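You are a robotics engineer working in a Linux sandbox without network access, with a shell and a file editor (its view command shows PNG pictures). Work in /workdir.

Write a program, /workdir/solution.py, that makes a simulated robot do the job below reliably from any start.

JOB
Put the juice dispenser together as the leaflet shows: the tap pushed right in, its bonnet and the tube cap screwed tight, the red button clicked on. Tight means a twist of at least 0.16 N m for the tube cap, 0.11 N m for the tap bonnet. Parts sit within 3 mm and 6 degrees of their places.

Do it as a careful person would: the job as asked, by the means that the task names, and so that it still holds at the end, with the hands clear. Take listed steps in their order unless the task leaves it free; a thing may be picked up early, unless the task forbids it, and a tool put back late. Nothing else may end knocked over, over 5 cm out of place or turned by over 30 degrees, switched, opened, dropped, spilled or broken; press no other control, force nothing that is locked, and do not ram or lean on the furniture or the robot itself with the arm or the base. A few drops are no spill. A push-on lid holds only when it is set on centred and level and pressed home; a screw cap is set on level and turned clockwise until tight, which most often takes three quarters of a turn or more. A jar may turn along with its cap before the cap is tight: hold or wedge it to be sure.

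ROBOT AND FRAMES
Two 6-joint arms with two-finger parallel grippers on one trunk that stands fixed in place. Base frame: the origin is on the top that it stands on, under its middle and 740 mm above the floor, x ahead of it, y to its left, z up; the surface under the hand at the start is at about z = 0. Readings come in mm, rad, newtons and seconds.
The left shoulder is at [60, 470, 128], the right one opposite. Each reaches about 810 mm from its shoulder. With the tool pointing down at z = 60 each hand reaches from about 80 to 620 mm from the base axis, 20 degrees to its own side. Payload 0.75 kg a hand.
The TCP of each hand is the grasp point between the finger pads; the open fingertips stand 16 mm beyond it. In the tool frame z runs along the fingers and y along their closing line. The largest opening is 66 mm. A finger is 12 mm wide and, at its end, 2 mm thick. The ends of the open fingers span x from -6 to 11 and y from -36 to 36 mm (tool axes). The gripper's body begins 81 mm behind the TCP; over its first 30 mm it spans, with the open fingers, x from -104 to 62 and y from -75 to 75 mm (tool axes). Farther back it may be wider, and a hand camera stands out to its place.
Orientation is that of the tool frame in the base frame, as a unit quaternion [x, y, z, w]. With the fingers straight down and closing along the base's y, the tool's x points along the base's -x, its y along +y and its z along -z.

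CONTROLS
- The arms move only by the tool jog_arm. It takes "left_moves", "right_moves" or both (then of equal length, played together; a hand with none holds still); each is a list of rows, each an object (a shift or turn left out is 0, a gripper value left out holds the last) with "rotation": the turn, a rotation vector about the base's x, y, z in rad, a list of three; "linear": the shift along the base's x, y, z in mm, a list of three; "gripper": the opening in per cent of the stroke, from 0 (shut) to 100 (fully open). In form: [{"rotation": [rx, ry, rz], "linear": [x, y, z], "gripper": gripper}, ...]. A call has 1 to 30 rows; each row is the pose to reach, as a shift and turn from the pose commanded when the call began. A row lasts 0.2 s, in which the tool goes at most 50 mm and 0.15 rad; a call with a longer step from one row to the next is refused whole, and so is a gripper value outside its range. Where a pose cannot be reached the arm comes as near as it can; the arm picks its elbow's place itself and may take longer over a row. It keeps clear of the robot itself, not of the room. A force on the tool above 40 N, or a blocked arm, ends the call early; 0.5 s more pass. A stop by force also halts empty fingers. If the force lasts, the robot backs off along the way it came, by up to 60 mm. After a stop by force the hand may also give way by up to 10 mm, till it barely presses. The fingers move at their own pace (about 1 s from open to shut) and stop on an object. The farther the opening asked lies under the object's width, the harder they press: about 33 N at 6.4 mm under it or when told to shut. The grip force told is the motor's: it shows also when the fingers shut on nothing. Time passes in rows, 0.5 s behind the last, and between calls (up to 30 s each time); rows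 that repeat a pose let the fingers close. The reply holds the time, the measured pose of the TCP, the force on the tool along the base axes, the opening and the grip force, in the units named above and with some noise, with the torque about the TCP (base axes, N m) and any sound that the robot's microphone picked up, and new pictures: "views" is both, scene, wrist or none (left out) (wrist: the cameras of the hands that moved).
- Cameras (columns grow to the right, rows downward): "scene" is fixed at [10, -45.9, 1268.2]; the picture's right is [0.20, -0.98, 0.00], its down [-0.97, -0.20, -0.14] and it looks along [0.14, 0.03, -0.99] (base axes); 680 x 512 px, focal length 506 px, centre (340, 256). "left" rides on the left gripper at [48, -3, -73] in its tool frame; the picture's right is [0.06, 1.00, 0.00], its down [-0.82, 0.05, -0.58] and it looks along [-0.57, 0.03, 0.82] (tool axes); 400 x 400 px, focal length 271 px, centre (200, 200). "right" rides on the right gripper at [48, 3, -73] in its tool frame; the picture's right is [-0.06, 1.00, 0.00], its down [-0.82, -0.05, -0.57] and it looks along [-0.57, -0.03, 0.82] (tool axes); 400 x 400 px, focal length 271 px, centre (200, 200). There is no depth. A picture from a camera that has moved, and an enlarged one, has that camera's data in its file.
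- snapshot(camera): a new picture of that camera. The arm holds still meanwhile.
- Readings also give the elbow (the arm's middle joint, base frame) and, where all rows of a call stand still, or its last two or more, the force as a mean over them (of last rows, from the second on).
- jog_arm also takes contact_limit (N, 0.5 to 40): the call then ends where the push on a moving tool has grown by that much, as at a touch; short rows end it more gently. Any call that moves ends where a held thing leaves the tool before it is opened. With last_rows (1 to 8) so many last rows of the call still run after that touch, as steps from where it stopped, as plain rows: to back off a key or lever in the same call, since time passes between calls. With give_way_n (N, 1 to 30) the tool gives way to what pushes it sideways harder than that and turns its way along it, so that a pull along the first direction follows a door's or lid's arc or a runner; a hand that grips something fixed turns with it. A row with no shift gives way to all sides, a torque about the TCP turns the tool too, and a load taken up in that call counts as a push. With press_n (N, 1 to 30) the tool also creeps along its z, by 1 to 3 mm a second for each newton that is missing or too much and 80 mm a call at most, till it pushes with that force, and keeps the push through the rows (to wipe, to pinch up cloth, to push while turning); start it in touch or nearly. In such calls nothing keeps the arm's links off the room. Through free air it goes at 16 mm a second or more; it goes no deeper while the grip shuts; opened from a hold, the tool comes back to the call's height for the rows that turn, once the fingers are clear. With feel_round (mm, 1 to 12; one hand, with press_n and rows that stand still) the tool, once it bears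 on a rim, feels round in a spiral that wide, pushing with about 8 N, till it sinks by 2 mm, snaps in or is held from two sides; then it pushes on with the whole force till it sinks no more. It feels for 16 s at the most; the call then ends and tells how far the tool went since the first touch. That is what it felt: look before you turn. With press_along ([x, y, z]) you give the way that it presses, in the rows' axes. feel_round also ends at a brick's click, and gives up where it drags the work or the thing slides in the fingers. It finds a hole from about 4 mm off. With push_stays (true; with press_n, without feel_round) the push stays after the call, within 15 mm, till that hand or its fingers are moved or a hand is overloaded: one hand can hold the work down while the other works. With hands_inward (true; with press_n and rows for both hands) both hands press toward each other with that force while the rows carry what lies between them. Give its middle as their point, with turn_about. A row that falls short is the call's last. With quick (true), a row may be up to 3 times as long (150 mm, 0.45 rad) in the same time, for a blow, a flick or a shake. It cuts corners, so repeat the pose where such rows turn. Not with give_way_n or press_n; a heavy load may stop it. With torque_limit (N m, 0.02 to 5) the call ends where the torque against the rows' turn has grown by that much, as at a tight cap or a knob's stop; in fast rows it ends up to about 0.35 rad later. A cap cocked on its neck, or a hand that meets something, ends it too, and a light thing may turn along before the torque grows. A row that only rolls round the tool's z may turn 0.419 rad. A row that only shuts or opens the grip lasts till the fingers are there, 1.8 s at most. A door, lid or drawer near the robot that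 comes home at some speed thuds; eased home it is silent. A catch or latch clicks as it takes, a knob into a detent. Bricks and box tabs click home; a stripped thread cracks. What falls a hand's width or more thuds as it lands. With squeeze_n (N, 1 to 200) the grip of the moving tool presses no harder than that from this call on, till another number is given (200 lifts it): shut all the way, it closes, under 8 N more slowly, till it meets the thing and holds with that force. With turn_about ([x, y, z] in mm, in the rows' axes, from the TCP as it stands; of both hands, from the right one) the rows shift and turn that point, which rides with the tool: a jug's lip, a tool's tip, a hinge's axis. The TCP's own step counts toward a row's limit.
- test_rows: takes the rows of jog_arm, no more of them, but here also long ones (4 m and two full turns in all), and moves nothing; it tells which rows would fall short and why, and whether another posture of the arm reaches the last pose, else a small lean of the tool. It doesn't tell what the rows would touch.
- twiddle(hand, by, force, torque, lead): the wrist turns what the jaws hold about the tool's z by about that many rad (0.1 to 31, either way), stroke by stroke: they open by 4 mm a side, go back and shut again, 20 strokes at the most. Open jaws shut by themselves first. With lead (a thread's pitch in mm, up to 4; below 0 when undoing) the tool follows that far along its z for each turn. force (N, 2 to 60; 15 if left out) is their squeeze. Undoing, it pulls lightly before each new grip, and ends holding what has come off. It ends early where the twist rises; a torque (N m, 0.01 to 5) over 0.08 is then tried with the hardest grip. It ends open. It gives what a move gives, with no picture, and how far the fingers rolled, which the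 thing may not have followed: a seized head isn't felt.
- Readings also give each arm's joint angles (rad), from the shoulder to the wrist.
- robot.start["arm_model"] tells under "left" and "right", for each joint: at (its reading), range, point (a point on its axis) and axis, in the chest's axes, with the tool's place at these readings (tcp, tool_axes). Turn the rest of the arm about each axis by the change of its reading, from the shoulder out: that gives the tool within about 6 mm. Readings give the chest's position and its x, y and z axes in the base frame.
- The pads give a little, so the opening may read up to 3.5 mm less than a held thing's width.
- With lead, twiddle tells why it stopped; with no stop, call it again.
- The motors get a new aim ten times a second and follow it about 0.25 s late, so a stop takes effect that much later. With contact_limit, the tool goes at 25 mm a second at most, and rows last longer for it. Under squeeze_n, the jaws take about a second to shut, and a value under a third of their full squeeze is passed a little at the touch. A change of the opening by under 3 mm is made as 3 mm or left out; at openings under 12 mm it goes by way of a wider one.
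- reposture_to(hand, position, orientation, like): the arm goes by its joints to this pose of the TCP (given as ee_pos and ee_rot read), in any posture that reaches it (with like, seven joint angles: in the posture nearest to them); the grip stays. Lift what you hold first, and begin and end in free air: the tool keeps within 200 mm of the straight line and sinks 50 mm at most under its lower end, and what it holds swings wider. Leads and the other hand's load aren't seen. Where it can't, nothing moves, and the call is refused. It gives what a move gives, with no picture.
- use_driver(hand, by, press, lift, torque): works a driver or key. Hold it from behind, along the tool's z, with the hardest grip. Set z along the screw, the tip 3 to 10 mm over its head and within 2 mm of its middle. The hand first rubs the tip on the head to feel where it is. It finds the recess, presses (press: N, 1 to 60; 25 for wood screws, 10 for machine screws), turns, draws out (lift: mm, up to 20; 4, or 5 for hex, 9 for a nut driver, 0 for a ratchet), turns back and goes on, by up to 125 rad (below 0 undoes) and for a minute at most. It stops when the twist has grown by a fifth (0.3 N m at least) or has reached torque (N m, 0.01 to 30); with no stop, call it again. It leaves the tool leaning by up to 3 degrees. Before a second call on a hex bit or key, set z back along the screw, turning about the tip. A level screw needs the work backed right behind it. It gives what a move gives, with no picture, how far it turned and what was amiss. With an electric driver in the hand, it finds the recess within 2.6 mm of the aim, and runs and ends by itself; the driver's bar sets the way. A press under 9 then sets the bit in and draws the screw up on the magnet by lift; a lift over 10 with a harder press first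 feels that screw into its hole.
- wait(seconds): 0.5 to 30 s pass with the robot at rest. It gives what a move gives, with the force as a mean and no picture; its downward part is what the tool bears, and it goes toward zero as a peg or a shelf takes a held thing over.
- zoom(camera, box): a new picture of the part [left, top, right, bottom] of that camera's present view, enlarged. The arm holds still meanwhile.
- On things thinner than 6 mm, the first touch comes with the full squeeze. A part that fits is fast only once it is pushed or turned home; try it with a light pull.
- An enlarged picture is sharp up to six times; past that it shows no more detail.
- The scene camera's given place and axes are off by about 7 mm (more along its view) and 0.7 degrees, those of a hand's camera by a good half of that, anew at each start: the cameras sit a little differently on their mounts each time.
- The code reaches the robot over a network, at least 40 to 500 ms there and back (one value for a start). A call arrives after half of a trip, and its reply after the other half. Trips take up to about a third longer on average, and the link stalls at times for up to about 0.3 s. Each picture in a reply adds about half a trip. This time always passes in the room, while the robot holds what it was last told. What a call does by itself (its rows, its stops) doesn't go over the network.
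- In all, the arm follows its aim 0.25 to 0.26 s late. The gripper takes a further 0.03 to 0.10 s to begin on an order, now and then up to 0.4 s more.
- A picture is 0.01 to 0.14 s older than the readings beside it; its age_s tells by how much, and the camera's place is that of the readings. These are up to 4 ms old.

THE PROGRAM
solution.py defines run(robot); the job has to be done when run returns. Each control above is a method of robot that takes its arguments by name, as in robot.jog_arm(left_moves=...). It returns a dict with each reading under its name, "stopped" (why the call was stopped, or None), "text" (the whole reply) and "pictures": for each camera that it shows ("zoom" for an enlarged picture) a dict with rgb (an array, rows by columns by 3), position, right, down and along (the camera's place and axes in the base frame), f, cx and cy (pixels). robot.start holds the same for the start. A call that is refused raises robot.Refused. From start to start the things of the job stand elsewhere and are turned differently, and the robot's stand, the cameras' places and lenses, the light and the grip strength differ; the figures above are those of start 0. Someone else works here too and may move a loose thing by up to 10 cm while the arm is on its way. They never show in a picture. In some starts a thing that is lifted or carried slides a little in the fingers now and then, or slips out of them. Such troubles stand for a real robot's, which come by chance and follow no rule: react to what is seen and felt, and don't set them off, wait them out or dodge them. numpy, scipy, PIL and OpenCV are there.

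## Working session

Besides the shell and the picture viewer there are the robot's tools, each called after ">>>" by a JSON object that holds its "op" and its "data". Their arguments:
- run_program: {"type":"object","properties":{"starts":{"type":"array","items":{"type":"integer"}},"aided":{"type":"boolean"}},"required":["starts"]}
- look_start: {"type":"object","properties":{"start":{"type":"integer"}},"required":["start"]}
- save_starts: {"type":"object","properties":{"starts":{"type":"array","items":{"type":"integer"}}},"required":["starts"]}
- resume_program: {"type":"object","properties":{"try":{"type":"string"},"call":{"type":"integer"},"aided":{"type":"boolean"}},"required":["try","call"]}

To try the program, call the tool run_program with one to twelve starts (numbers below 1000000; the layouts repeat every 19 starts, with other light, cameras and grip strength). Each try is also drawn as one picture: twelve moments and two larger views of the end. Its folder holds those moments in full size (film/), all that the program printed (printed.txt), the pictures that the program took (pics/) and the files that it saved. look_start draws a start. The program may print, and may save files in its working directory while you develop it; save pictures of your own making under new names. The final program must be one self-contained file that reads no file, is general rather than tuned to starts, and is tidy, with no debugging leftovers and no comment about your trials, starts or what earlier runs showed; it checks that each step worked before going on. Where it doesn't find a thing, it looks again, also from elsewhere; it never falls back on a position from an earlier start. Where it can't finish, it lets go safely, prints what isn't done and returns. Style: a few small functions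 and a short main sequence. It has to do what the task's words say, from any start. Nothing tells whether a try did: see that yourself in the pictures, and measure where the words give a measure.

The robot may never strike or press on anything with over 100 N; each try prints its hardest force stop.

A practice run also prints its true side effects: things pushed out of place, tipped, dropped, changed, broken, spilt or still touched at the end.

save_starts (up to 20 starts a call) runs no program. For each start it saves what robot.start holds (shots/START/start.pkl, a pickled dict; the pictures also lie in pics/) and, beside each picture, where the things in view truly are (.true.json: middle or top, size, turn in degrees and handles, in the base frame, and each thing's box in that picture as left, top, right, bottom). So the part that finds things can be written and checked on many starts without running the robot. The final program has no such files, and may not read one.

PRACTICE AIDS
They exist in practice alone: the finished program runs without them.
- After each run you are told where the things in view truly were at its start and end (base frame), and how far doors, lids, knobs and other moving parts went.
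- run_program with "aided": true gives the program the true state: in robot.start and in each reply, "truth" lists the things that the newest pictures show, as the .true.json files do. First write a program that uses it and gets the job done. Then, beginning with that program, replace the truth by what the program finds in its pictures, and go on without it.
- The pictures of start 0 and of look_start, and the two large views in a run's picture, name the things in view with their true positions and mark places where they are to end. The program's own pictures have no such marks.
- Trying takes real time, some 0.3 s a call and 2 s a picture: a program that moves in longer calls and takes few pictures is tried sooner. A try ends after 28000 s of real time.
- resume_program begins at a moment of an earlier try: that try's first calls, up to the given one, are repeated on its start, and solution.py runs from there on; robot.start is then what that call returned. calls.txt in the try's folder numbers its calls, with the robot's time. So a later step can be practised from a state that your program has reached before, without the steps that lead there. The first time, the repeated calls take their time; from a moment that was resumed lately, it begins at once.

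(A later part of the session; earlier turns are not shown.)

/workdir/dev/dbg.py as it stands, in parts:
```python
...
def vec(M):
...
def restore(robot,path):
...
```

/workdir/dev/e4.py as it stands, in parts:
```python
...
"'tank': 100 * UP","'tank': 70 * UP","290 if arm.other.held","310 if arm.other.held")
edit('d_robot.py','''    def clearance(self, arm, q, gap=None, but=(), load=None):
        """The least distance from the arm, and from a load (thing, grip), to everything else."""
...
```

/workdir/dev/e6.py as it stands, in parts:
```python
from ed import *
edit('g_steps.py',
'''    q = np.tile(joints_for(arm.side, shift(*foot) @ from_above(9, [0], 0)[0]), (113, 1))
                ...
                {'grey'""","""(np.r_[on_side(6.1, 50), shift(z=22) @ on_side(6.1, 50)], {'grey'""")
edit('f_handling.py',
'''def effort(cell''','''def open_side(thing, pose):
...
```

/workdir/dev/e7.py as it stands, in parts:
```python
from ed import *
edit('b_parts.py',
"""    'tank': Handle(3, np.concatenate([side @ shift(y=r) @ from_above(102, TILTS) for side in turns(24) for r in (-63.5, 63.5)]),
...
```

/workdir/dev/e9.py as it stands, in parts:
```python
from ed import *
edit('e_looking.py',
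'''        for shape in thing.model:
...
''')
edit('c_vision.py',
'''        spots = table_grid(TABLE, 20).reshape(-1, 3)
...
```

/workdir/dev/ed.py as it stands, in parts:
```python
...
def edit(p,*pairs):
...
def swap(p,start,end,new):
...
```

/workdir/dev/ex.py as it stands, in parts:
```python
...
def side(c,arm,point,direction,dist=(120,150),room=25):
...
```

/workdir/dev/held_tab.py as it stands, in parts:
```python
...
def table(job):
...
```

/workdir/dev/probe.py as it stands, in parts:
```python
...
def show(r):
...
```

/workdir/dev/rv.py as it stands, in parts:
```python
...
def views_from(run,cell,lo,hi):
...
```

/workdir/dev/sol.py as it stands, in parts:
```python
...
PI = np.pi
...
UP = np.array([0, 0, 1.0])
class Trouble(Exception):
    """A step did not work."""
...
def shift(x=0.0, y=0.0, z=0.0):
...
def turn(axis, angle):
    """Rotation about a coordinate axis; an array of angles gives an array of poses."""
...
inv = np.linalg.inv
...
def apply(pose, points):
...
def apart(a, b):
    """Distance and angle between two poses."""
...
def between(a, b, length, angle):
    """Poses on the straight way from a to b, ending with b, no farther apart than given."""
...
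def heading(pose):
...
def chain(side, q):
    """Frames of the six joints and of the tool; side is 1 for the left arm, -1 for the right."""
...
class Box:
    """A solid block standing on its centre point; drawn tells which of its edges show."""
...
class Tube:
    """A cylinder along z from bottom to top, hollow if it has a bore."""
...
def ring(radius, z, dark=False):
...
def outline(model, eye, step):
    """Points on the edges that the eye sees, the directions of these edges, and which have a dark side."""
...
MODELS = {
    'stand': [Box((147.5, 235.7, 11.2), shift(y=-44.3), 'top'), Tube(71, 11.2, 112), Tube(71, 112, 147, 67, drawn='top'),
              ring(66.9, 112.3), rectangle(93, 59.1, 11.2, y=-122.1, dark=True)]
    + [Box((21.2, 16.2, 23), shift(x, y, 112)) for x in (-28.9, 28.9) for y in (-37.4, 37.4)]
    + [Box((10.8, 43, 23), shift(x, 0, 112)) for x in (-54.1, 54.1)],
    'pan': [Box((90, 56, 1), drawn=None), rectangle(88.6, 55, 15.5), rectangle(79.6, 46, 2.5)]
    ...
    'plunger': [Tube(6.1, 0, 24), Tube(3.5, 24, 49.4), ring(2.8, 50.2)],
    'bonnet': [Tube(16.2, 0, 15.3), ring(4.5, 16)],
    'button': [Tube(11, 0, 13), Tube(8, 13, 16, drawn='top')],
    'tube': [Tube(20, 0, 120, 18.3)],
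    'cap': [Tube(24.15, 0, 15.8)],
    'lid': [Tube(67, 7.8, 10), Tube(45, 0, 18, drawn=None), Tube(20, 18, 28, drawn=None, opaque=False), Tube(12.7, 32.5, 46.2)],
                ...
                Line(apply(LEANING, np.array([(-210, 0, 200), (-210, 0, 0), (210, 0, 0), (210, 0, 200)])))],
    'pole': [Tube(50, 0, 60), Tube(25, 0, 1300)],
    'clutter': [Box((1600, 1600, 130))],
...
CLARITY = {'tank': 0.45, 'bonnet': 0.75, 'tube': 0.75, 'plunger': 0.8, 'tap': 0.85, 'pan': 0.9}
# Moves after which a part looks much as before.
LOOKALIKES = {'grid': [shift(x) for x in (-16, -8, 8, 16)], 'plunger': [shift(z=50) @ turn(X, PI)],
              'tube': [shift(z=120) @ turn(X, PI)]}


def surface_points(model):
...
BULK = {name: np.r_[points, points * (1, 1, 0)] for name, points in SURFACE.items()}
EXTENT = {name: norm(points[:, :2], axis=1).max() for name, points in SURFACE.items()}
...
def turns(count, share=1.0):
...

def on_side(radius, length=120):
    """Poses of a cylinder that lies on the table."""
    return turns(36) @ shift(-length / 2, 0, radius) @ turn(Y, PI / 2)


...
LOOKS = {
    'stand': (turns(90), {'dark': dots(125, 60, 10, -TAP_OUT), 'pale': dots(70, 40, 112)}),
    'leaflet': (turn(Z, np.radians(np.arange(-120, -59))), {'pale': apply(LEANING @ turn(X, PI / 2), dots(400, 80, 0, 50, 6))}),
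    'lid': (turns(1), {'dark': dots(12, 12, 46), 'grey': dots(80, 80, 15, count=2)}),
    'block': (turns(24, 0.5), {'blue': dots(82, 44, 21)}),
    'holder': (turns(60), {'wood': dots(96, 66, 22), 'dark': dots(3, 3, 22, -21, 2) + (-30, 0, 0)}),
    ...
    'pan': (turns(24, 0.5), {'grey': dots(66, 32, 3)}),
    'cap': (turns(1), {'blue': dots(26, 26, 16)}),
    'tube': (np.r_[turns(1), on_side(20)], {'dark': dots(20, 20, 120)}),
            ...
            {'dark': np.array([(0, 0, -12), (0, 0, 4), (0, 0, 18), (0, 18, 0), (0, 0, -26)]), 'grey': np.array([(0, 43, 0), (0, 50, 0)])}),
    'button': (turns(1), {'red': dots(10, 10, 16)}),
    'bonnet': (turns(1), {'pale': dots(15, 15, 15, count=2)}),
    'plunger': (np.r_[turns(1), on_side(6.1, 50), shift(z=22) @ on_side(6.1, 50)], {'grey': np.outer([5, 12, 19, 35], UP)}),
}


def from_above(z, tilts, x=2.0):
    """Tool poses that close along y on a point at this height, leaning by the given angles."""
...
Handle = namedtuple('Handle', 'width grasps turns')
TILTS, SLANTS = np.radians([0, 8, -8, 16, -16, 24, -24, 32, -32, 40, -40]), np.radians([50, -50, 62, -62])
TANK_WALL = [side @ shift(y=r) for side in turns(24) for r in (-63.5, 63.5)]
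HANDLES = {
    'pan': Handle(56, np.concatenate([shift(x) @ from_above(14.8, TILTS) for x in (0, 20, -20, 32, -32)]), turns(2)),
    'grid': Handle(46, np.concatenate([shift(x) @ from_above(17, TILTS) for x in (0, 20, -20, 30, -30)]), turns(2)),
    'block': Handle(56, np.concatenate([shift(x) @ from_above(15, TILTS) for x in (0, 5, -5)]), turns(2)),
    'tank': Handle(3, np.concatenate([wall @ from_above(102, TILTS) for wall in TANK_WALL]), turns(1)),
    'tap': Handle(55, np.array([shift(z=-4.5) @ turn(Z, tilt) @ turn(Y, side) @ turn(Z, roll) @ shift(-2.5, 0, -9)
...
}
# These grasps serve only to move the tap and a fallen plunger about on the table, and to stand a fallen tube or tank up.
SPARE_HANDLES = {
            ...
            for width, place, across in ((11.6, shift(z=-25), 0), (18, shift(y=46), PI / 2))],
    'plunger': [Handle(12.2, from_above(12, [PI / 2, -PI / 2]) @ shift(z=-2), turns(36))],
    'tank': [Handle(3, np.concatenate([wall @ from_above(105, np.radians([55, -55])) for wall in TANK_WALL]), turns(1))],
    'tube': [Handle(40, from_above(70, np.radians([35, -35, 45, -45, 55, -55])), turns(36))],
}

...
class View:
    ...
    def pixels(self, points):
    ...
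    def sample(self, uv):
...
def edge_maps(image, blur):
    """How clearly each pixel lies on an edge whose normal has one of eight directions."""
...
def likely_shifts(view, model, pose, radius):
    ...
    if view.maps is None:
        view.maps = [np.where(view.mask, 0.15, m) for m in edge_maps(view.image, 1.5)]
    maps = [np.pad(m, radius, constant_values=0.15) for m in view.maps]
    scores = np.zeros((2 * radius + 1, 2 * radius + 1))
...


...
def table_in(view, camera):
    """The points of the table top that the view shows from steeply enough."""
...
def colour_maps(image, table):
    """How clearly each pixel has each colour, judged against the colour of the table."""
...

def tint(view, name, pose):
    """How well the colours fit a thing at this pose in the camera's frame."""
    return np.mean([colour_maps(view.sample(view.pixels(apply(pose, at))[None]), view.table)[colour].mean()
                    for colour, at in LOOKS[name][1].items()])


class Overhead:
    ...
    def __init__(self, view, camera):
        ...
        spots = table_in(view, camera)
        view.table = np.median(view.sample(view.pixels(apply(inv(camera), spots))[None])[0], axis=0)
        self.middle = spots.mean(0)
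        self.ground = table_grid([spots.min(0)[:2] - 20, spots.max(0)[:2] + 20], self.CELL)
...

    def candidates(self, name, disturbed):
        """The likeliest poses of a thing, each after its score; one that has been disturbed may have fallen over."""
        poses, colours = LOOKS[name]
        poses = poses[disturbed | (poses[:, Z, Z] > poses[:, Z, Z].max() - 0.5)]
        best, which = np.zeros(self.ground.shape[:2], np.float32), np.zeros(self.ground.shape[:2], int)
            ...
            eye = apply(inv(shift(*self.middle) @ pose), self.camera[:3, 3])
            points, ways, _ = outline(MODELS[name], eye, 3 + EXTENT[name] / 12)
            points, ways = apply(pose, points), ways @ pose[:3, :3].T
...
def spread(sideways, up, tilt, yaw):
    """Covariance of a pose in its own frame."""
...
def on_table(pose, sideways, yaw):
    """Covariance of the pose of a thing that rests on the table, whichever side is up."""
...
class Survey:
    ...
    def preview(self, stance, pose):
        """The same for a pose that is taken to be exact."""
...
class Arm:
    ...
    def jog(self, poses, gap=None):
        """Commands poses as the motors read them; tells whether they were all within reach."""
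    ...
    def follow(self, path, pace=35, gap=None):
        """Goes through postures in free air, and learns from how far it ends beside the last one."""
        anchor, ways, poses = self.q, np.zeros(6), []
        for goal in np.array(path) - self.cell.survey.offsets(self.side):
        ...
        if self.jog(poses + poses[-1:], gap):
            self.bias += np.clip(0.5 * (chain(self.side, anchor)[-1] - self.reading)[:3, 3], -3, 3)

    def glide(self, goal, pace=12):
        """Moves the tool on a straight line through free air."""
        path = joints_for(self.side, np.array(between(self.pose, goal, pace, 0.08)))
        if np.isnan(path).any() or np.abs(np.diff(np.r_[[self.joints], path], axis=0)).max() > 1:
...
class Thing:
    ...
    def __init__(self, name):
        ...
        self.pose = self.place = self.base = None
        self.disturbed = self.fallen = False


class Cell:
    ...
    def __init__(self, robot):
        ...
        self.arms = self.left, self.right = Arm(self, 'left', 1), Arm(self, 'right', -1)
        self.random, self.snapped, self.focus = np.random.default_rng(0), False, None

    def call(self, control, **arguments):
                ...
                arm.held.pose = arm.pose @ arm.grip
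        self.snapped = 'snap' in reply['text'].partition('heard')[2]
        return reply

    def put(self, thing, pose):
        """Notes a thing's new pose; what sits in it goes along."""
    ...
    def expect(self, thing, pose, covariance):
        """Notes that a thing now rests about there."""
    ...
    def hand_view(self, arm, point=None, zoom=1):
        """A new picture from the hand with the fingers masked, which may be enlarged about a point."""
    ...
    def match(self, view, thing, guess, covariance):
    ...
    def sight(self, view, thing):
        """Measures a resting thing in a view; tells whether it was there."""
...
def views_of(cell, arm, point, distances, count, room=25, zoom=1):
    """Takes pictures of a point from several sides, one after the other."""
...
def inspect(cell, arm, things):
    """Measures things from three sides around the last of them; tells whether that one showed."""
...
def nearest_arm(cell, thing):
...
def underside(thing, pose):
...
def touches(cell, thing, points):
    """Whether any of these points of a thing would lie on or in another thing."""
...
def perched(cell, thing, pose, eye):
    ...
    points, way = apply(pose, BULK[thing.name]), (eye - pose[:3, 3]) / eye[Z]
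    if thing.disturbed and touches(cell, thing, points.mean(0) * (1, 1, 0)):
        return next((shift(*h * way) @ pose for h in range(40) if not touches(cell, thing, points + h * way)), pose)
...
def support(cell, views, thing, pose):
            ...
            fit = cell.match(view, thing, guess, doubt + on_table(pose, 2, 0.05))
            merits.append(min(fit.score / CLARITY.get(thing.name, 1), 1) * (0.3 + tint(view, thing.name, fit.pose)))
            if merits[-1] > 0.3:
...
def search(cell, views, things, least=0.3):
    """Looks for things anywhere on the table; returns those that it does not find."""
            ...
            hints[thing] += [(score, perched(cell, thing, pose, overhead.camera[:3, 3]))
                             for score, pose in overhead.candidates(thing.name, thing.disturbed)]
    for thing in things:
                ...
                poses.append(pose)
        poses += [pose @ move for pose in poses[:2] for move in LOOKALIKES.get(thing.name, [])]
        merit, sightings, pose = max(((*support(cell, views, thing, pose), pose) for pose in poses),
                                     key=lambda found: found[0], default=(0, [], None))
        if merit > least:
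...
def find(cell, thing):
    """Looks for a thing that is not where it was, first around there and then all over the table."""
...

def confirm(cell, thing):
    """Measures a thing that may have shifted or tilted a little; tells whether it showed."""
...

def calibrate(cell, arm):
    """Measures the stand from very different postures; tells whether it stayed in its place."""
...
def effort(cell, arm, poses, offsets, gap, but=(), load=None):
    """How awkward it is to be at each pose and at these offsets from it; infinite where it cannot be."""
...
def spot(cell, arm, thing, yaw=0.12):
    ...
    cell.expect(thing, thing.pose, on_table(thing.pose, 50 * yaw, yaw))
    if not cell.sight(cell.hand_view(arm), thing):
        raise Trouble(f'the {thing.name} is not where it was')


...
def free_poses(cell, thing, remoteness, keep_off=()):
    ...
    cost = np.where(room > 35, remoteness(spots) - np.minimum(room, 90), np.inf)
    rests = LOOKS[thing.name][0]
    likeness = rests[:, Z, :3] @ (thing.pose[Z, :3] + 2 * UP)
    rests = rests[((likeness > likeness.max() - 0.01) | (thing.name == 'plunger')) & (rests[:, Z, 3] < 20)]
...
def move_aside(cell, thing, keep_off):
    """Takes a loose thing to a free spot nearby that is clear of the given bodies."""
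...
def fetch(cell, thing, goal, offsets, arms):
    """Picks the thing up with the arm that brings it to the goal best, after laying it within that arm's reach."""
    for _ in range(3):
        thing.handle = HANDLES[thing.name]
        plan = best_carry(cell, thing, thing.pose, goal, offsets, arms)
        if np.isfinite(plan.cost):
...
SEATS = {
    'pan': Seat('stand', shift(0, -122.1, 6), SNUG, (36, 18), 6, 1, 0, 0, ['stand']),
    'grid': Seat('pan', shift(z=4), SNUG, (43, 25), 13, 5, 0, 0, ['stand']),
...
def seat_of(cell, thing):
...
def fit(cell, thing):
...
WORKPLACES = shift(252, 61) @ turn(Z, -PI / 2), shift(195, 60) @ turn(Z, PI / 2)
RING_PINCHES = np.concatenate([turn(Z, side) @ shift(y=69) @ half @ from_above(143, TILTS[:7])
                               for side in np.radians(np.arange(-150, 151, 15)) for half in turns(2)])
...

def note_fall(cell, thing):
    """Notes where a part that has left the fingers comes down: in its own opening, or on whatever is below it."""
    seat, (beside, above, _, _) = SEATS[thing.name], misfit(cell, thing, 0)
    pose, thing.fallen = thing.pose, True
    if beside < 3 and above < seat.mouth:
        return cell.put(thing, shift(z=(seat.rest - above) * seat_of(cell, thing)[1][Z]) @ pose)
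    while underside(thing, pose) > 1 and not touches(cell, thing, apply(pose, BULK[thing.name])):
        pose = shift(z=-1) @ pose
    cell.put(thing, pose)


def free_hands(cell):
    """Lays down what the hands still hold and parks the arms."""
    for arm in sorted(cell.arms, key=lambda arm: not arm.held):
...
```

```bash
cd /workdir; sed -n 965,990p runs/106_start315/log.txt | cut -c1-220; echo ...;  sed -n 1340,1362p runs/106_start315/log.txt | cut -c1-220; for r in 100_start227 106_start312 106_start313 106_start319; do grep -B1 "meet the robot" runs/$r/log.txt | cut -c1-220; done; grep -h "out of reach" runs/10[0-6]*/log.txt | sed 's/.*row [0-9]*: //; s/; short.*//' | sort | uniq -c
```

```text
-> withdraw left #493 t1221 real 1338
   . #494 t1223 jog_ l 1  [ 21.6  89.3 267.8] F [-2. -4.  2.] M [0.11, -0.1, 0.14] gap 65.5 lead 5 
   . #495 t1230 jog_ l 30  [299.2 292.8 417.7] F [ 0.  1. -4.] M [-0.09, -0.15, -0.04] gap 65.5 lead 366 
   . #496 t1236 jog_ l 22  [353.6 469.6 491. ] F [-4. -1. -8.] M [0.04, 0.11, 0.02] gap 65.5 lead 189 
   . follow err [1.4 0.4 1.2] bias [0.6 1.8 2. ]
-> withdraw right #496 t1236 real 1345
   . #497 t1242 jog_ l 19 g66 [ 95.2 100.9 236.9] F [ 0. -2.  3.] M [0.17, -0.02, -0.01] gap 65.5 lead 519 
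   . follow err [ 0.1 -0.  -2.9] bias [0.6 1.8 0.5]
   . #498 zoom left
  fit 118 rest ok l tap score 0.41 n 229 sur 3.8 moved [-1.  15.   0.5  2.9  0.3  1.7] vs truth [-37.7 107.8 -56.9  61.6 -76.2 -58. ]
   . #499 t1250 jog_ l 30 g66 [ 94.6 130.4 186.8] F [ 2. -5.  1.] M [0.09, 0.0, -0.15] gap 65.5 lead 55 
   . #500 t1253 jog_ l 10 g66 [139.2 138.7 158.4] F [ 2. -4.  0.] M [0.0, -0.07, -0.03] gap 65.5 lead 59 
   . follow err [-1.9  0.3 -1. ] bias [-0.4  1.9 -0. ]
   . #501 zoom left
  fit 119 rest FAIL l tap score 0.24 n 263 sur 3.7 moved [-2.   0.5 -5.1  0.   0.5 -0.1] vs truth [-32.5 109.8 -57.2  61.8 -75.7 -57.8]
   . #502 t1260 jog_ l 30 g66 [ 47.1 159.  107.5] F [-1.  5. -3.] M [-0.15, -0.01, 0.04] gap 65.5 lead 114 
   . #503 t1267 jog_ l 30 g66 [ 40.4 140.1 116.6] F [ 2.  5. -0.] M [-0.14, 0.1, -0.07] gap 65.5 lead 15 
   . #504 t1272 jog_ l 19 g66 [  7.8  90.7 172.2] F [ 3.  5. -2.] M [-0.06, 0.18, -0.08] gap 65.5 lead 70 
   . follow err [-0.8 -0.3  2.2] bias [-0.8  1.8  1. ]
   . #505 zoom left
  fit 120 rest FAIL l tap score 0.23 n 252 sur 4.0 moved [-0.1 -2.  -6.  -0.4 -0.  -0.1] vs truth [-31.6 107.4 -59.2  61.3 -75.9 -58.4]
-> find tap #505 t1272 real 1367
   . #506 t1275 jog_ l 6 g66 [-37.3 134.4 168.3] F [-4. -5.  0.] M [0.03, -0.15, 0.11] gap 65.5 lead 64 
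   . follow err [0.3 0.8 0.8] bias [-0.6  2.2  1.4]
   . #507 snapshot left
   . #508 t1278 jog_ l 6 g66 [-91.  85. 241.] F [ 4.  5. -2.] M [-0.12, 0.03, -0.1] gap 65.5 lead 98 
...
-> withdraw left #669 t1715 real 1717
   . #670 t1716 jog_ l 1  [-83.7  35.9 170.9] F [-2. -3. -1.] M [-0.11, 0.05, -0.1] gap 45.5 lead 13 
   . #671 t1718 jog_ l 30  [-66.6  51.8 201.1] F [ -5. -10.   1.] M [-0.11, 0.05, -0.08] gap 45.5 lead 29 
  !! #671 STOP: None | left hand out of reach, approached as far as the arm can: row 2 (row 2: the arm would meet the robot's body; short by 30.0 mm and 0.052 rad)
   . follow err [421.5 418.2 291.1] bias [-1.2  1.1  1.9]
   . #672 t1720 jog_ r 1  [ 355.  -470.4  492. ] F [3. 0. 7.] M [0.01, 0.16, 0.07] gap 66.0 lead 12 
   . #673 t1720 jog_ r 1 g66 [ 355.2 -470.2  491.4] F [4. 0. 8.] M [0.01, 0.14, 0.06] gap 66.0 lead 8 
-> withdraw right #673 t1720 real 1721
   . #674 t1722 jog_ l 6 g66 [-68.   54.4 201.4] F [-3. -6. -0.] M [-0.03, 0.05, -0.04] gap 65.5 lead 12 
  !! #674 STOP: None | left hand out of reach, approached as far as the arm can: row 1 (row 1: the arm would meet the robot's body; short by 36.0 mm and 0.017 rad)
   . follow err [ 77.6  80.8 104.3] bias [-1.2  1.1  1.9]
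   . #675 snapshot left
  fit 150 rest ok l stand score 0.91 n 129 sur 0.1 moved [ 0.1 -0.2  0.  -0.   0.   0. ] vs truth [ 0.7 -5.9  0.2 -0.4 -0.3 -0.3]
   . #676 t1731 jog_ l 30 g66 [140.5 252.9 285.3] F [ 4. -4.  4.] M [0.18, 0.06, -0.09] gap 65.5 lead 293 
   . #677 t1736 jog_ l 18 g66 [220.2 287.1 294.2] F [4. 1. 3.] M [0.12, 0.08, -0.17] gap 65.5 lead 95 
   . follow err [-2.7  1.1 -4.6] bias [-2.6  1.6 -0.3]
   . #678 snapshot left
  fit 151 rest ok l stand score 0.69 n 439 sur 0.9 moved [-0.2  1.3 -0.1  0.   0.  -0.1] vs truth [ 0.6 -4.7  0.1 -0.4 -0.3 -0.4]
-> withdraw left #678 t1736 real 1732
   . #679 t1737 jog_ l 1  [220.4 286.7 294.1] F [-1.  2. -2.] M [-0.05, 0.1, -0.17] gap 65.5 lead 5 
   . #680 t1743 jog_ l 22  [356.3 470.3 493.2] F [-3.  0. -8.] M [-0.05, -0.18, -0.05] gap 65.5 lead 295 
   . follow err [-1.3 -0.3 -1.1] bias [-3.2  1.4 -0.9]
-> withdraw right #680 t1743 real 1735
   . #733 t1692 jog_ l 25 g66 [ -4.6 475.1 195.2] F [-1.  4.  0.] M [0.13, -0.04, 0.02] gap 66.1 lead 297 
  !! #733 STOP: None | left hand out of reach, approached as far as the arm can: row 19 (row 19: the arm would meet the robot's body; short by 13.0 mm and 0.07 rad)
   . #879 t1946 jog_ l 15 g66 [-51.5  57.9 263. ] F [ 5.  5. -2.] M [-0.07, -0.01, -0.09] gap 66.0 lead 138 
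  !! #879 STOP: None | left hand out of reach, approached as far as the arm can: row 11 (row 11: the arm would meet the robot's body; short by 6.0 mm and 0.052 rad)
   . #271 t533 jog_ l 25 g66 [-65.1  74.5 310.9] F [0. 2. 1.] M [0.11, 0.04, 0.03] gap 65.9 lead 358 
  !! #271 STOP: None | left hand out of reach, approached as far as the arm can: row 22 (row 22: the arm would meet the robot's body; short by 27.0 mm and 0.035 rad)
   . #824 t1835 jog_ r 30 g66 [ -16.  -257.8  110.2] F [-1.  0.  1.] M [-0.05, 0.1, -0.06] gap 66.1 lead 104 
  !! #824 STOP: None | right hand out of reach, approached as far as the arm can: row 30 (row 30: the arm would meet the robot's body; short by 2.0 mm and 0.052 rad)
--
   . #879 t1963 jog_ r 30 g66 [-39.8 -90.7 279.9] F [-2.  1.  3.] M [-0.12, 0.04, -0.11] gap 66.1 lead 325 
  !! #879 STOP: None | right hand out of reach, approached as far as the arm can: row 27 (row 27: the arm would meet the robot's body; short by 19.0 mm and 0.035 rad)
      7 XXXX drag raised: the stand is out of reach ['drag']
      2 joint 5 at its end (1 is at the shoulder)
     11 joint 6 at its end (1 is at the shoulder)
     38 the arm would meet the robot's body
```

View /workdir/start0/pics/000_scene.png

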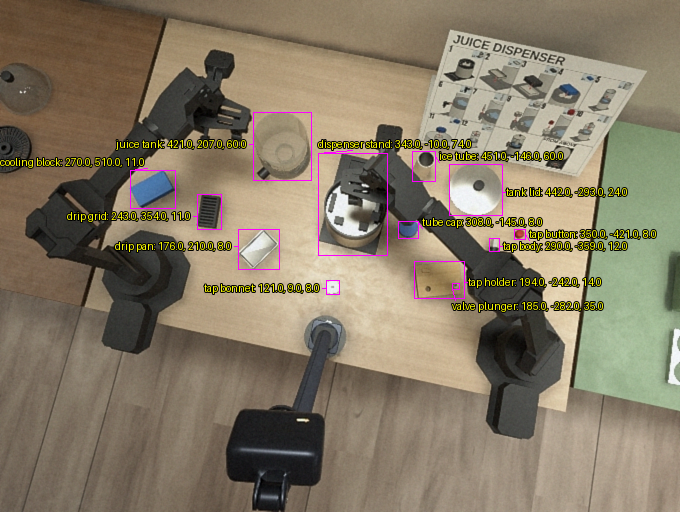

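```bash
cd /workdir; cat dev/pp.py; ls runs/106_start315/film | head -20; python3 dev/pp.py 106_start315 "range(505,514)" 3 400
```

```text
# pp.py RUN "[call numbers]" cols size : montage of the program's own pictures
import sys,glob,cv2,numpy as np
run=sys.argv[1]; fs=sorted(glob.glob('/workdir/runs/*%s*/pics/*.png'%run))
calls=[l.split() for l in open(glob.glob('/workdir/runs/*%s*/calls.txt'%run)[0])]
nums=[int(c[0]) for c in calls if c[3] in('snapshot','zoom')]
fs=[f for f in fs if not f.split('/')[-1].startswith('000')]
fs.sort(key=lambda f:int(f.split('/')[-1].split('_')[0]))
cols,size=int(sys.argv[3]),int(sys.argv[4]); ims=[]
for n in eval(sys.argv[2]):
    if n in nums:
        im=cv2.resize(((cv2.imread(fs[nums.index(n)])/255.)**.7*255).astype(np.uint8),(size,size),interpolation=cv2.INTER_AREA); cv2.putText(im,str(n),(3,16),0,.55,(255,0,255),1,cv2.LINE_AA); ims.append(im)
while len(ims)%cols: ims.append(ims[0]*0)
cv2.imwrite('/workdir/pics/a.png',np.vstack([np.hstack(ims[i:i+cols]) for i in range(0,len(ims),cols)]))
00_0s.png
01_96s.png
02_171s.png
03_390s.png
04_608s.png
05_1042s.png
06_1236s.png
07_1692s.png
08_2089s.png
09_2852s.png
10_3195s.png
11_3690s.png
```

View /workdir/pics/a.png

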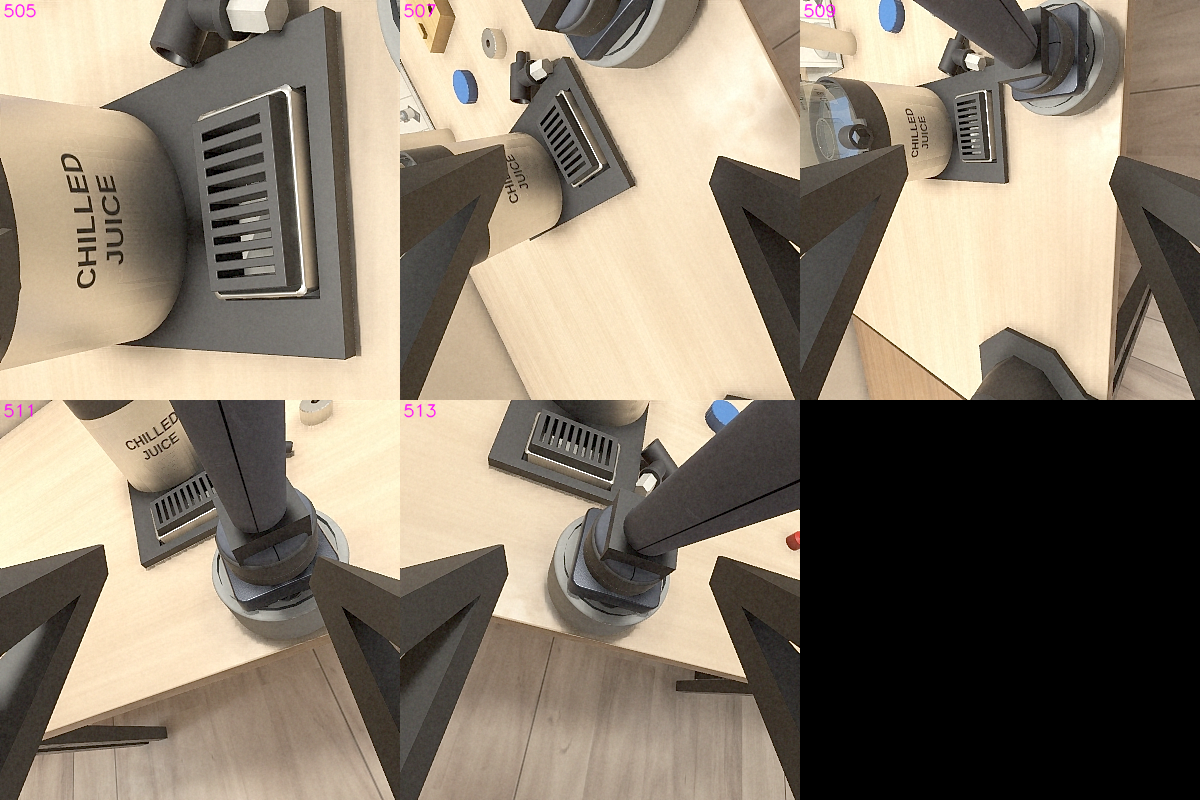

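View /workdir/runs/106_start315/film/07_1692s.png

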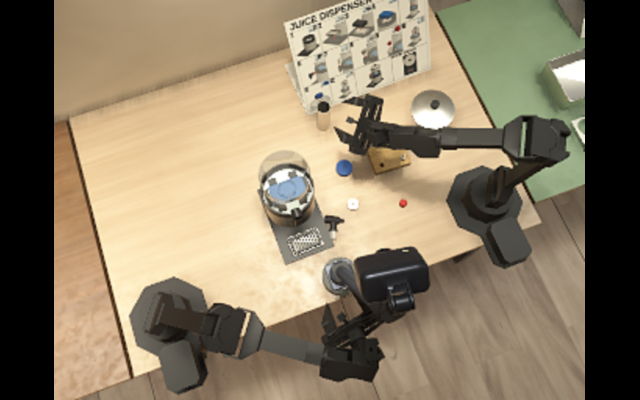

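```bash
cd /workdir; python3 dev/pp.py 106_start322 "range(1185,1200)" 3 400; grep -n "TRUTH tube\|TRUTH button\|TRUTH bonnet" runs/106_start3{12,13,16,19,22}/log.txt | cut -c1-200; ls runs/106_start322/*.pkl runs/106_start312/*.pkl; ls runs/106_start322/pics | tail -3
```

```text
runs/106_start312/log.txt:1189:  TRUTH bonnet [125.0, 48.0, 180.0] yaw -33.0 tilt 2 [171.0, 189.0] in seat [ 0.4 -1.1  6.7  0.   0.  53. ]
runs/106_start312/log.txt:1484:  TRUTH bonnet [125.0, 49.0, 174.0] yaw -33.0 tilt 2 [165.0, 183.0] in seat [-0.2 -1.   0.7  0.   0.  54. ]
runs/106_start312/log.txt:1556:  TRUTH button [113.0, -122.0, 8.0] yaw 15.0 tilt 180 [0.0, 16.0] in seat [ 170.9  -22.  -186.3    0.     0.   102. ]
runs/106_start313/log.txt:1430:  TRUTH bonnet [128.0, 55.0, 180.0] yaw -31.0 tilt 2 [171.0, 189.0] in seat [-0.2 -1.   6.7  0.   0.  56. ]
runs/106_start313/log.txt:1723:  TRUTH bonnet [129.0, 52.0, 174.0] yaw -28.0 tilt 2 [165.0, 183.0] in seat [ 0.1 -0.1  0.7  0.   0.  57. ]
runs/106_start313/log.txt:1780:  TRUTH button [182.0, -147.0, 8.0] yaw 45.0 tilt 180 [0.0, 16.0] in seat [ 202.7   38.9 -186.3    0.     0.   131. ]
runs/106_start316/log.txt:1250:  TRUTH bonnet [322.0, 58.0, 180.0] yaw 94.0 tilt 2 [171.0, 188.0] in seat [ 0.  -1.   6.7  0.   0.   4. ]
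runs/106_start316/log.txt:1611:  TRUTH bonnet [322.0, 59.0, 174.0] yaw 16.0 tilt 2 [165.0, 183.0] in seat [  0.   -1.    0.7   0.    0.  -74. ]
runs/106_start316/log.txt:1668:  TRUTH button [443.0, -393.0, 8.0] yaw 113.0 tilt 180 [0.0, 16.0] in seat [-452.  -122.  -187.3    0.     0.    23. ]
runs/106_start319/log.txt:1128:  TRUTH bonnet [76.0, -200.0, 17.0] yaw -97.0 tilt 90 [-6.0, 40.0] in seat [ 264.2  -44.4 -157.3    0.     0.    -6. ]
runs/106_start322/log.txt:1707:  TRUTH bonnet [130.0, 61.0, 180.0] yaw 180.0 tilt 2 [171.0, 188.0] in seat [  0.6  -1.    6.7  -0.   -0.  -91. ]
runs/106_start322/log.txt:2012:  TRUTH bonnet [129.0, 60.0, 174.0] yaw -180.0 tilt 2 [166.0, 182.0] in seat [  0.2  -1.    0.7  -0.   -0.  -92. ]
runs/106_start322/log.txt:2120:  TRUTH button [128.0, 61.0, 196.0] yaw -171.0 tilt 2 [187.0, 204.0] in seat [ -0.8  -2.    1.7   0.    0.  -83. ]
runs/106_start322/log.txt:2160:  TRUTH tube [305.0, -111.0, 20.0] yaw -112.0 tilt 90 [-8.0, 48.0] in seat [ 176.1   46.6 -179.     0.     0.   -24. ]
runs/106_start312/ck0.pkl
runs/106_start312/ck1.pkl
runs/106_start312/ck15.pkl
runs/106_start312/ck2.pkl
runs/106_start312/ck3.pkl
runs/106_start312/ck4.pkl
runs/106_start312/ck5.pkl
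runs/106_start312/ck6.pkl
runs/106_start312/ck7.pkl
runs/106_start312/ck8.pkl
runs/106_start312/ck9.pkl
runs/106_start322/ck0.pkl
runs/106_start322/ck1.pkl
runs/106_start322/ck10.pkl
runs/106_start322/ck15.pkl
runs/106_start322/ck2.pkl
runs/106_start322/ck3.pkl
runs/106_start322/ck4.pkl
runs/106_start322/ck5.pkl
runs/106_start322/ck6.pkl
runs/106_start322/ck7.pkl
runs/106_start322/ck8.pkl
runs/106_start322/ck9.pkl
965_zoom.png
967_zoom.json
967_zoom.png
```

View /workdir/pics/a.png

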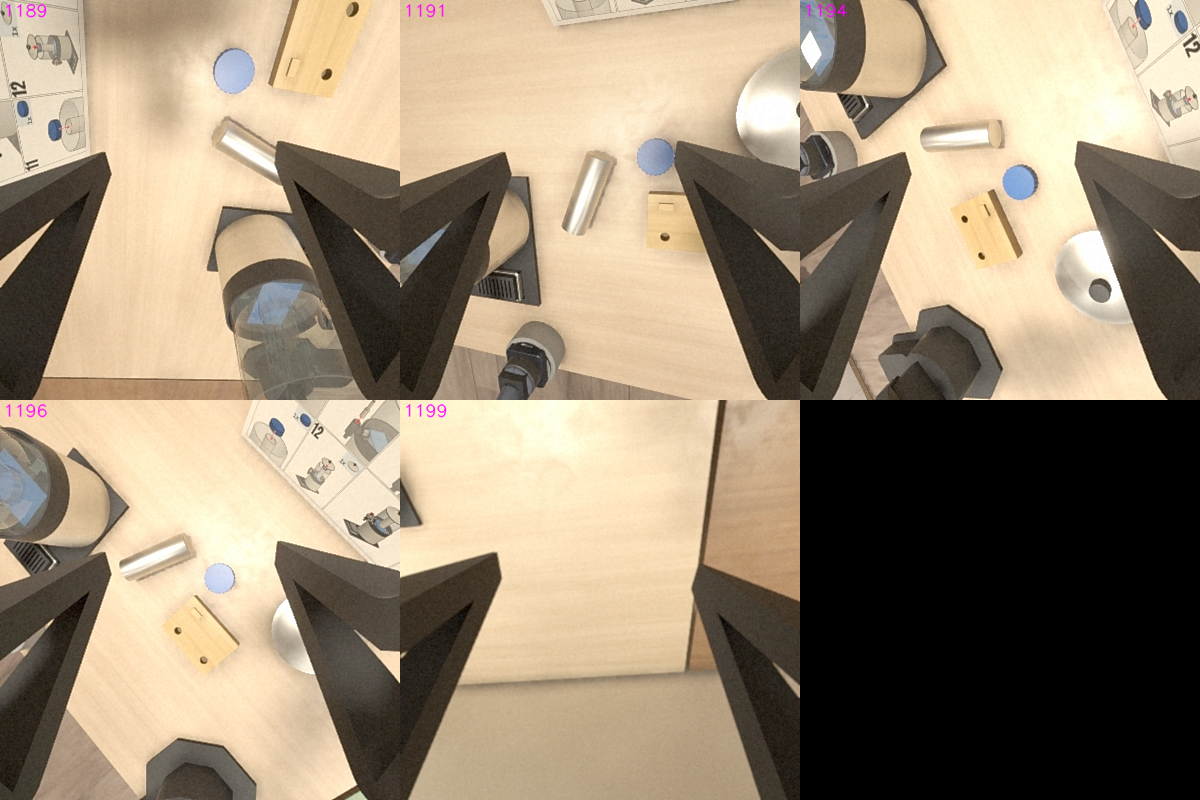

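```bash
cd /workdir/dev; export PYTHONPATH=.:$PYTHONPATH; cp -r ../src ../src_106; cp sol.py v106.py; python3 - <<'E'
from ed import *
edit('b_parts.py',
"""    'bonnet': [Tube(16.2, 0, 15.3), ring(4.5, 16)],
    'button': [Tube(11, 0, 13), Tube(8, 13, 16, drawn='top')],""",
"""    'bonnet': [Tube(16.2, 0, 15.3), ring(4.5, 16), ring(12.3, -0.3)],
    'button': [Tube(11, 0, 13), Tube(8, 13, 16, drawn='top'), ring(5, -0.3)],""",
"'cap': [Tube(24.15, 0, 15.8)],","'cap': [Tube(24.15, 0, 15.8), ring(21, -0.3)],",
"'pole': [Tube(50, 0, 60), Tube(25, 0, 1300)],","'pole': [Tube(50, 0, 60), Tube(25, 0, 1300), Box((300, 70, 1300), shift(-175))],",
"""# Moves after which a part looks much as before.
LOOKALIKES = {'grid': [shift(x) for x in (-16, -8, 8, 16)], 'plunger': [shift(z=50) @ turn(X, PI)],
              'tube': [shift(z=120) @ turn(X, PI)]}
""",
"""# Moves after which a part looks much as before.
LOOKALIKES = {'grid': [shift(x) for x in (-16, -8, 8, 16)]}
FLIPS = {name: shift(z=length) @ turn(X, PI)
         for name, length in (('plunger', 50), ('tube', 120), ('bonnet', 15.3), ('button', 16), ('cap', 15.8))}
""",
"""def on_side(radius, length=120):
    \"\"\"Poses of a cylinder that lies on the table.\"\"\"
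    return turns(36) @ shift(-length / 2, 0, radius) @ turn(Y, PI / 2)
""",
"""def on_side(radius, length=120):
    \"\"\"Poses of a cylinder that lies on the table.\"\"\"
    return turns(36) @ shift(-length / 2, 0, radius) @ turn(Y, PI / 2)
""",
"'cap': (turns(1), ","'cap': (np.r_[turns(1), on_side(24.3, 16)], ",
"'button': (turns(1), ","'button': (np.r_[turns(1), on_side(11, 16)], ",
"'bonnet': (turns(1), ","'bonnet': (np.r_[turns(1), on_side(16.5, 16)], ",
"""{'grey': np.outer([5, 12, 19, 35], UP)}),
}
""","""{'grey': np.outer([5, 12, 19, 35], UP)}),
}
# A tube that has fallen over shows little of its dark mouth, but a sheen along its side.
SHEEN = {'grey': np.outer([20, 40, 60, 80, 100], UP)}
""",
"""# These grasps serve only to move the tap and a fallen plunger about on the table, and to stand a fallen tube or tank up.""",
"""# These grasps serve only to move the tap and a fallen plunger about on the table, and to stand other fallen parts up.""",
"from_above(12, [PI / 2, -PI / 2])","from_above(12, np.radians([90, -90, 65, -65, 115, -115]))",
"""    'tube': [Handle(40, from_above(70, np.radians([35, -35, 45, -45, 55, -55])), turns(36))],
}""","""    'tube': [Handle(40, from_above(70, DIAGONALS), turns(36))],
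    **{name: [Handle(HANDLES[name].width, from_above(7.5, np.r_[DIAGONALS, PI - DIAGONALS]), turns(36))]
       for name in ('bonnet', 'button', 'cap')},
}""",
"TANK_WALL = [","DIAGONALS = np.radians([35, -35, 45, -45, 55, -55])\nTANK_WALL = [",
)
edit('c_vision.py',
"""def tint(view, name, pose):
    \"\"\"How well the colours fit a thing at this pose in the camera's frame.\"\"\"
    return np.mean([colour_maps(view.sample(view.pixels(apply(pose, at))[None]), view.table)[colour].mean()
                    for colour, at in LOOKS[name][1].items()])
""",
"""def table_colour(view, camera):
    return np.median(view.sample(view.pixels(apply(inv(camera), table_in(view, camera)))[None])[0], axis=0)


def tint(view, thing, pose):
    \"\"\"How well the colours fit a thing at this pose in the camera's frame.\"\"\"
    shares = {colour: colour_maps(view.sample(view.pixels(apply(pose, at))[None]), view.table)[colour].mean()
              for colour, at in thing.colours.items()}
    if thing.name == 'tube' and inv(pose)[Z, 3] < 0:
        # From beyond its closed end the mouth cannot show.
        shares['dark'] = 0.5
    return np.mean(list(shares.values()))
""",
"""        view.table = np.median(view.sample(view.pixels(apply(inv(camera), spots))[None])[0], axis=0)
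""","""        view.table = table_colour(view, camera)
""",
"""    def candidates(self, name, disturbed):""","""    def candidates(self, thing):""",
"""        poses, colours = LOOKS[name]
        poses = poses[disturbed | (""","""        poses, colours = LOOKS[thing.name][0], thing.colours
        poses = poses[thing.disturbed | (""",
"outline(MODELS[name], eye, 3 + EXTENT[name] / 12)","outline(thing.model, eye, 3 + EXTENT[thing.name] / 12)",
"view.maps = [np.where(view.mask, 0.15, m) for m in edge_maps(view.image, 1.5)]\n    maps = [np.pad(m, radius,","view.maps = np.where(view.mask, 0.15, edge_maps(view.image, 1.5)).astype(np.float16)\n    maps = [np.pad(m, radius,",
)
edit('d_robot.py',
"""        self.disturbed = self.fallen = False
""","""        self.disturbed, self.misses = False, 0

    @property
    def colours(self):
        return {**LOOKS[self.name][1], **(SHEEN if self.name == 'tube' and self.disturbed else {})}
""",
"""            self.bias += np.clip(0.5 * (chain(self.side, anchor)[-1] - self.reading)[:3, 3], -3, 3)
""","""            self.bias += np.clip(0.5 * (chain(self.side, anchor)[-1] - self.reading)[:3, 3], -3, 3)
        elif self.cell.cornered:
            reached = np.argmin([np.dot(apart(pose, self.command), (1, 300)) for pose in poses])
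            self.jog([start, *poses[:reached]][:-3:-1])
""",
"""        \"\"\"Goes through postures in free air, and learns from how far it ends beside the last one.\"\"\"
        anchor, ways, poses = self.q, np.zeros(6), []""",
"""        \"\"\"Goes through postures and learns from how far it ends beside the last; backs off where it meets the robot.\"\"\"
        start, anchor, ways, poses = self.command, self.q, np.zeros(6), []""",
"self.random, self.snapped, self.focus = np.random.default_rng(0), False, None",
"self.random, self.focus = np.random.default_rng(0), None\n        self.snapped = self.cornered = False",
"""        self.snapped = 'snap' in reply['text'].partition('heard')[2]
""","""        self.snapped, self.cornered = 'snap' in reply['text'].partition('heard')[2], 'would meet' in reply['text']
""")
edit('e_looking.py',
"if thing.disturbed and touches(","if thing.disturbed and points[:, Z].max() < 35 and touches(",
"tint(view, thing.name, fit.pose)","tint(view, thing, fit.pose)",
"overhead.candidates(thing.name, thing.disturbed)","overhead.candidates(thing)",
"""        poses += [pose @ move for pose in poses[:2] for move in LOOKALIKES.get(thing.name, [])]
""","""        poses += [pose @ move for pose in poses[:2] for move in LOOKALIKES.get(thing.name, [])]
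        poses += [pose @ FLIPS[thing.name] for pose in poses[:2] if thing.name in FLIPS and pose[Z, Z] < 0.5]
""")
swap('e_looking.py','def confirm(','def calibrate(','''def aloft(thing):
    """Whether a loose thing lies on another one."""
    return underside(thing, thing.pose) > 5 and not thing.base


def confirm(cell, thing, tumbled):
    """Measures a thing that may have shifted and tilted, the more so if it has tumbled; tells whether it showed."""
    cell.expect(thing, thing.pose, spread(7, 5, 0.16, 0.12) if tumbled else spread(4, 3, 0.06, 0.08))
    seen = inspect(cell, nearest_arm(cell, thing), [thing])
    rest = max(LOOKS[thing.name][0], key=lambda rest: rest[Z, :3] @ thing.pose[Z, :3])
    ground = thing.pose @ inv(rest)
    if ground[Z, 3] < 3.5 and ground[Z, Z] > 0.998:
        cell.put(thing, shift(*ground[:2, 3]) @ turn(Z, heading(ground)) @ rest)
    return seen


def tell_ends(cell, thing):
    """Looks from close by which way round a part lies that looks much the same from both ends."""
    poses, merits = (thing.pose, thing.pose @ FLIPS[thing.name]), np.zeros(2)
    for view in views_of(cell, nearest_arm(cell, thing), np.mean(poses, 0)[:3, 3], (190, 250), 3, zoom=2):
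        for k, pose in enumerate(poses):
            guess, doubt = cell.survey.preview(view.stance, pose)
            merits[k] += cell.match(view, thing, guess, doubt + on_table(pose, 3, 0.1)).score + 0.01 * pose[Z, Z]
    cell.put(thing, poses[merits.argmax()])


def locate(cell, thing):
    """Measures a thing anew, and looks for it if it is gone or keeps being missed."""
    if thing.misses > 1 or not confirm(cell, thing, thing.misses and aloft(thing)):
        thing.disturbed, thing.misses = True, 0
        find(cell, thing)
        if thing.name in FLIPS and thing.name != 'tube' and not thing.base:
            tell_ends(cell, thing)
        if aloft(thing):
            confirm(cell, thing, True)


''')
edit('f_handling.py',
"""    if not cell.sight(cell.hand_view(arm), thing):
        raise Trouble(f'the {thing.name} is not where it was')
""","""    thing.misses = 0 if cell.sight(cell.hand_view(arm), thing) else thing.misses + 1
    if thing.misses:
        raise Trouble(f'the {thing.name} is not where it was')
""",
"""    rests = LOOKS[thing.name][0]
""","""    rests = np.array([rest for rest in LOOKS[thing.name][0] if rest[Z, Z] - thing.pose[Z, Z] < 1.5])
""",
"""that arm's reach.\"\"\"
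    for _ in range(3):""","""that arm's reach.\"\"\"
    if thing.name in FLIPS and thing.pose[Z, Z] < -0.5:
        move_aside(cell, thing, [])
    for _ in range(3):""")
edit('g_steps.py',"from_above(143, TILTS[:7])","from_above(143, np.r_[TILTS, SLANTS[:2]])")
swap('h_main.py','def note_fall','def free_hands','''def note_fall(cell, thing):
    """Notes where a part that has left the fingers comes down: in its own opening, or on whatever is below it."""
    seat, pose, (beside, above, _, _) = SEATS[thing.name], thing.pose, misfit(cell, thing, 0)
    if beside < 3 and (above < seat.mouth or thing.name != 'tap'):
        pose = shift(z=(seat.rest - above) * seat_of(cell, thing)[1][Z]) @ pose
    else:
        while underside(thing, pose) > 1 and not touches(cell, thing, apply(pose, BULK[thing.name])):
            pose = shift(z=-1) @ pose
    cell.put(thing, pose)
    thing.misses = 1 if aloft(thing) else 2


''')
E
python3 build.py; sed -n 1,40p /workdir/runs/106_start321/printed.txt; grep -n "search stand\|XXXX\|CHECKPOINT" /workdir/runs/106_start321/log.txt | cut -c1-160 | head -20; dmesg 2>/dev/null | tail -3
```

```text
PLAN {'grid': 0.4, 'bonnet': 0.2, 'tube': 'seat'}
pan: the stand is not where it was
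pan: the stand is out of reach
pan: the stand is out of reach
pan: the stand is out of reach
pan: the stand is out of reach
pan: the stand is out of reach
pan: the stand is out of reach
pan: the stand is out of reach
Stopped: too much goes wrong with the pan. Not done: fit the drip pan, fit the drip grid, fit the cooling block, bring the stand within reach, fit the tank, push the tap in, fit the plunger, set the bonnet on, screw the bonnet tight, click the button on, fit the ice tube, set the cap on, screw the cap tight, square the tap up, put the lid on
48:  search stand [546.6  59.6   0. ] yaw -87 err [-7.7 -3.   0. ]
123:CHECKPOINT ck0 call 58
321:XXXX drag raised: the stand is not where it was ['drag', 'spot']
359:  search stand [585.8  27.7  -0. ] yaw -95 err [-3.4 -0.4 -0. ]
400:XXXX drag raised: the stand is out of reach ['drag']
462:XXXX drag raised: the stand is out of reach ['drag']
525:XXXX drag raised: the stand is out of reach ['drag']
588:XXXX drag raised: the stand is out of reach ['drag']
652:XXXX drag raised: the stand is out of reach ['drag']
713:XXXX drag raised: the stand is out of reach ['drag']
778:XXXX drag raised: the stand is out of reach ['drag']
786:CHECKPOINT ck15 call 408
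```

```bash
cd /workdir/dev; export PYTHONPATH=.:$PYTHONPATH; cat > t_reach.py <<'E'
from rv import *
import resource
cell=restore(None,'106_start321/ck15'); stand=cell.things['stand']; p0=stand.pose.copy()
def feas(arm):
    goal=between(stand.pose,workplace(cell),80,.4)[0]
    c=effort(cell,arm,stand.pose@RING_PINCHES,[40*UP],26,[stand])+effort(cell,arm,goal@RING_PINCHES,[40*UP],26,[stand])+np.arccos(-(stand.pose@RING_PINCHES)[:,Z,Z].clip(-1,1))
    return '%4.1f/%2.0f'%(c.min(),np.degrees(np.arccos(-RING_PINCHES[c.argmin()][Z,Z])))
print(vec(p0),[feas(a) for a in cell.arms], vec(cell.things['leaflet'].pose))
for n in cell.things:
    if n not in('stand','pole'): cell.things[n].pose=None
for x in 550,600,650,700:
    row=[]
    for y in -100,-50,0,50,100:
        stand.pose=shift(x,y)@turn(Z,-PI/2); row.append(feas(cell.left))
    print(x,row)
cell=restore(None,'106_start322/ck10'); 
import glob
fs=sorted(int(f.split('/')[-1].split('_')[0]) for f in glob.glob('/workdir/runs/106_start322/pics/*.json')); print([f for f in fs if 1180<f<1210])
views=views_from('106_start322',cell,1188,1197); t=cell.things['tube']; t.disturbed=True
res=[]; sp=sol.support
def sup(c,v,th,pose):
    r=sp(c,v,th,pose); print('%.2f'%r[0],apply(pose,60*UP),pose[:3,Z]*10); return r
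sol.support=sup; t0=time.time(); print(len(views),search(cell,views,[t],.6),time.time()-t0,resource.getrusage(0).ru_maxrss/1e3)
E
python3 t_reach.py
```

```text
[585.5  28.   -0.1   0.4  -0.1 -94.9] [' 0.8/40', ' 1.4/50'] [ 624.8 -278.5    0.1    0.     0.1  -89.6]
550 [' inf/ 0', ' 1.1/50', ' 0.8/40', ' 0.6/32', ' 0.5/24']
600 [' inf/ 0', ' inf/ 0', ' 1.0/50', ' 0.8/40', ' 0.6/32']
650 [' inf/ 0', ' inf/ 0', ' inf/ 0', ' 1.2/50', ' 1.1/50']
700 [' inf/ 0', ' inf/ 0', ' inf/ 0', ' inf/ 0', ' 2.2/50']
[1190, 1193]
0 [<sol.Thing object at 0x7f06a1d82fd0>] 3.1948089599609375e-05 243.04
```

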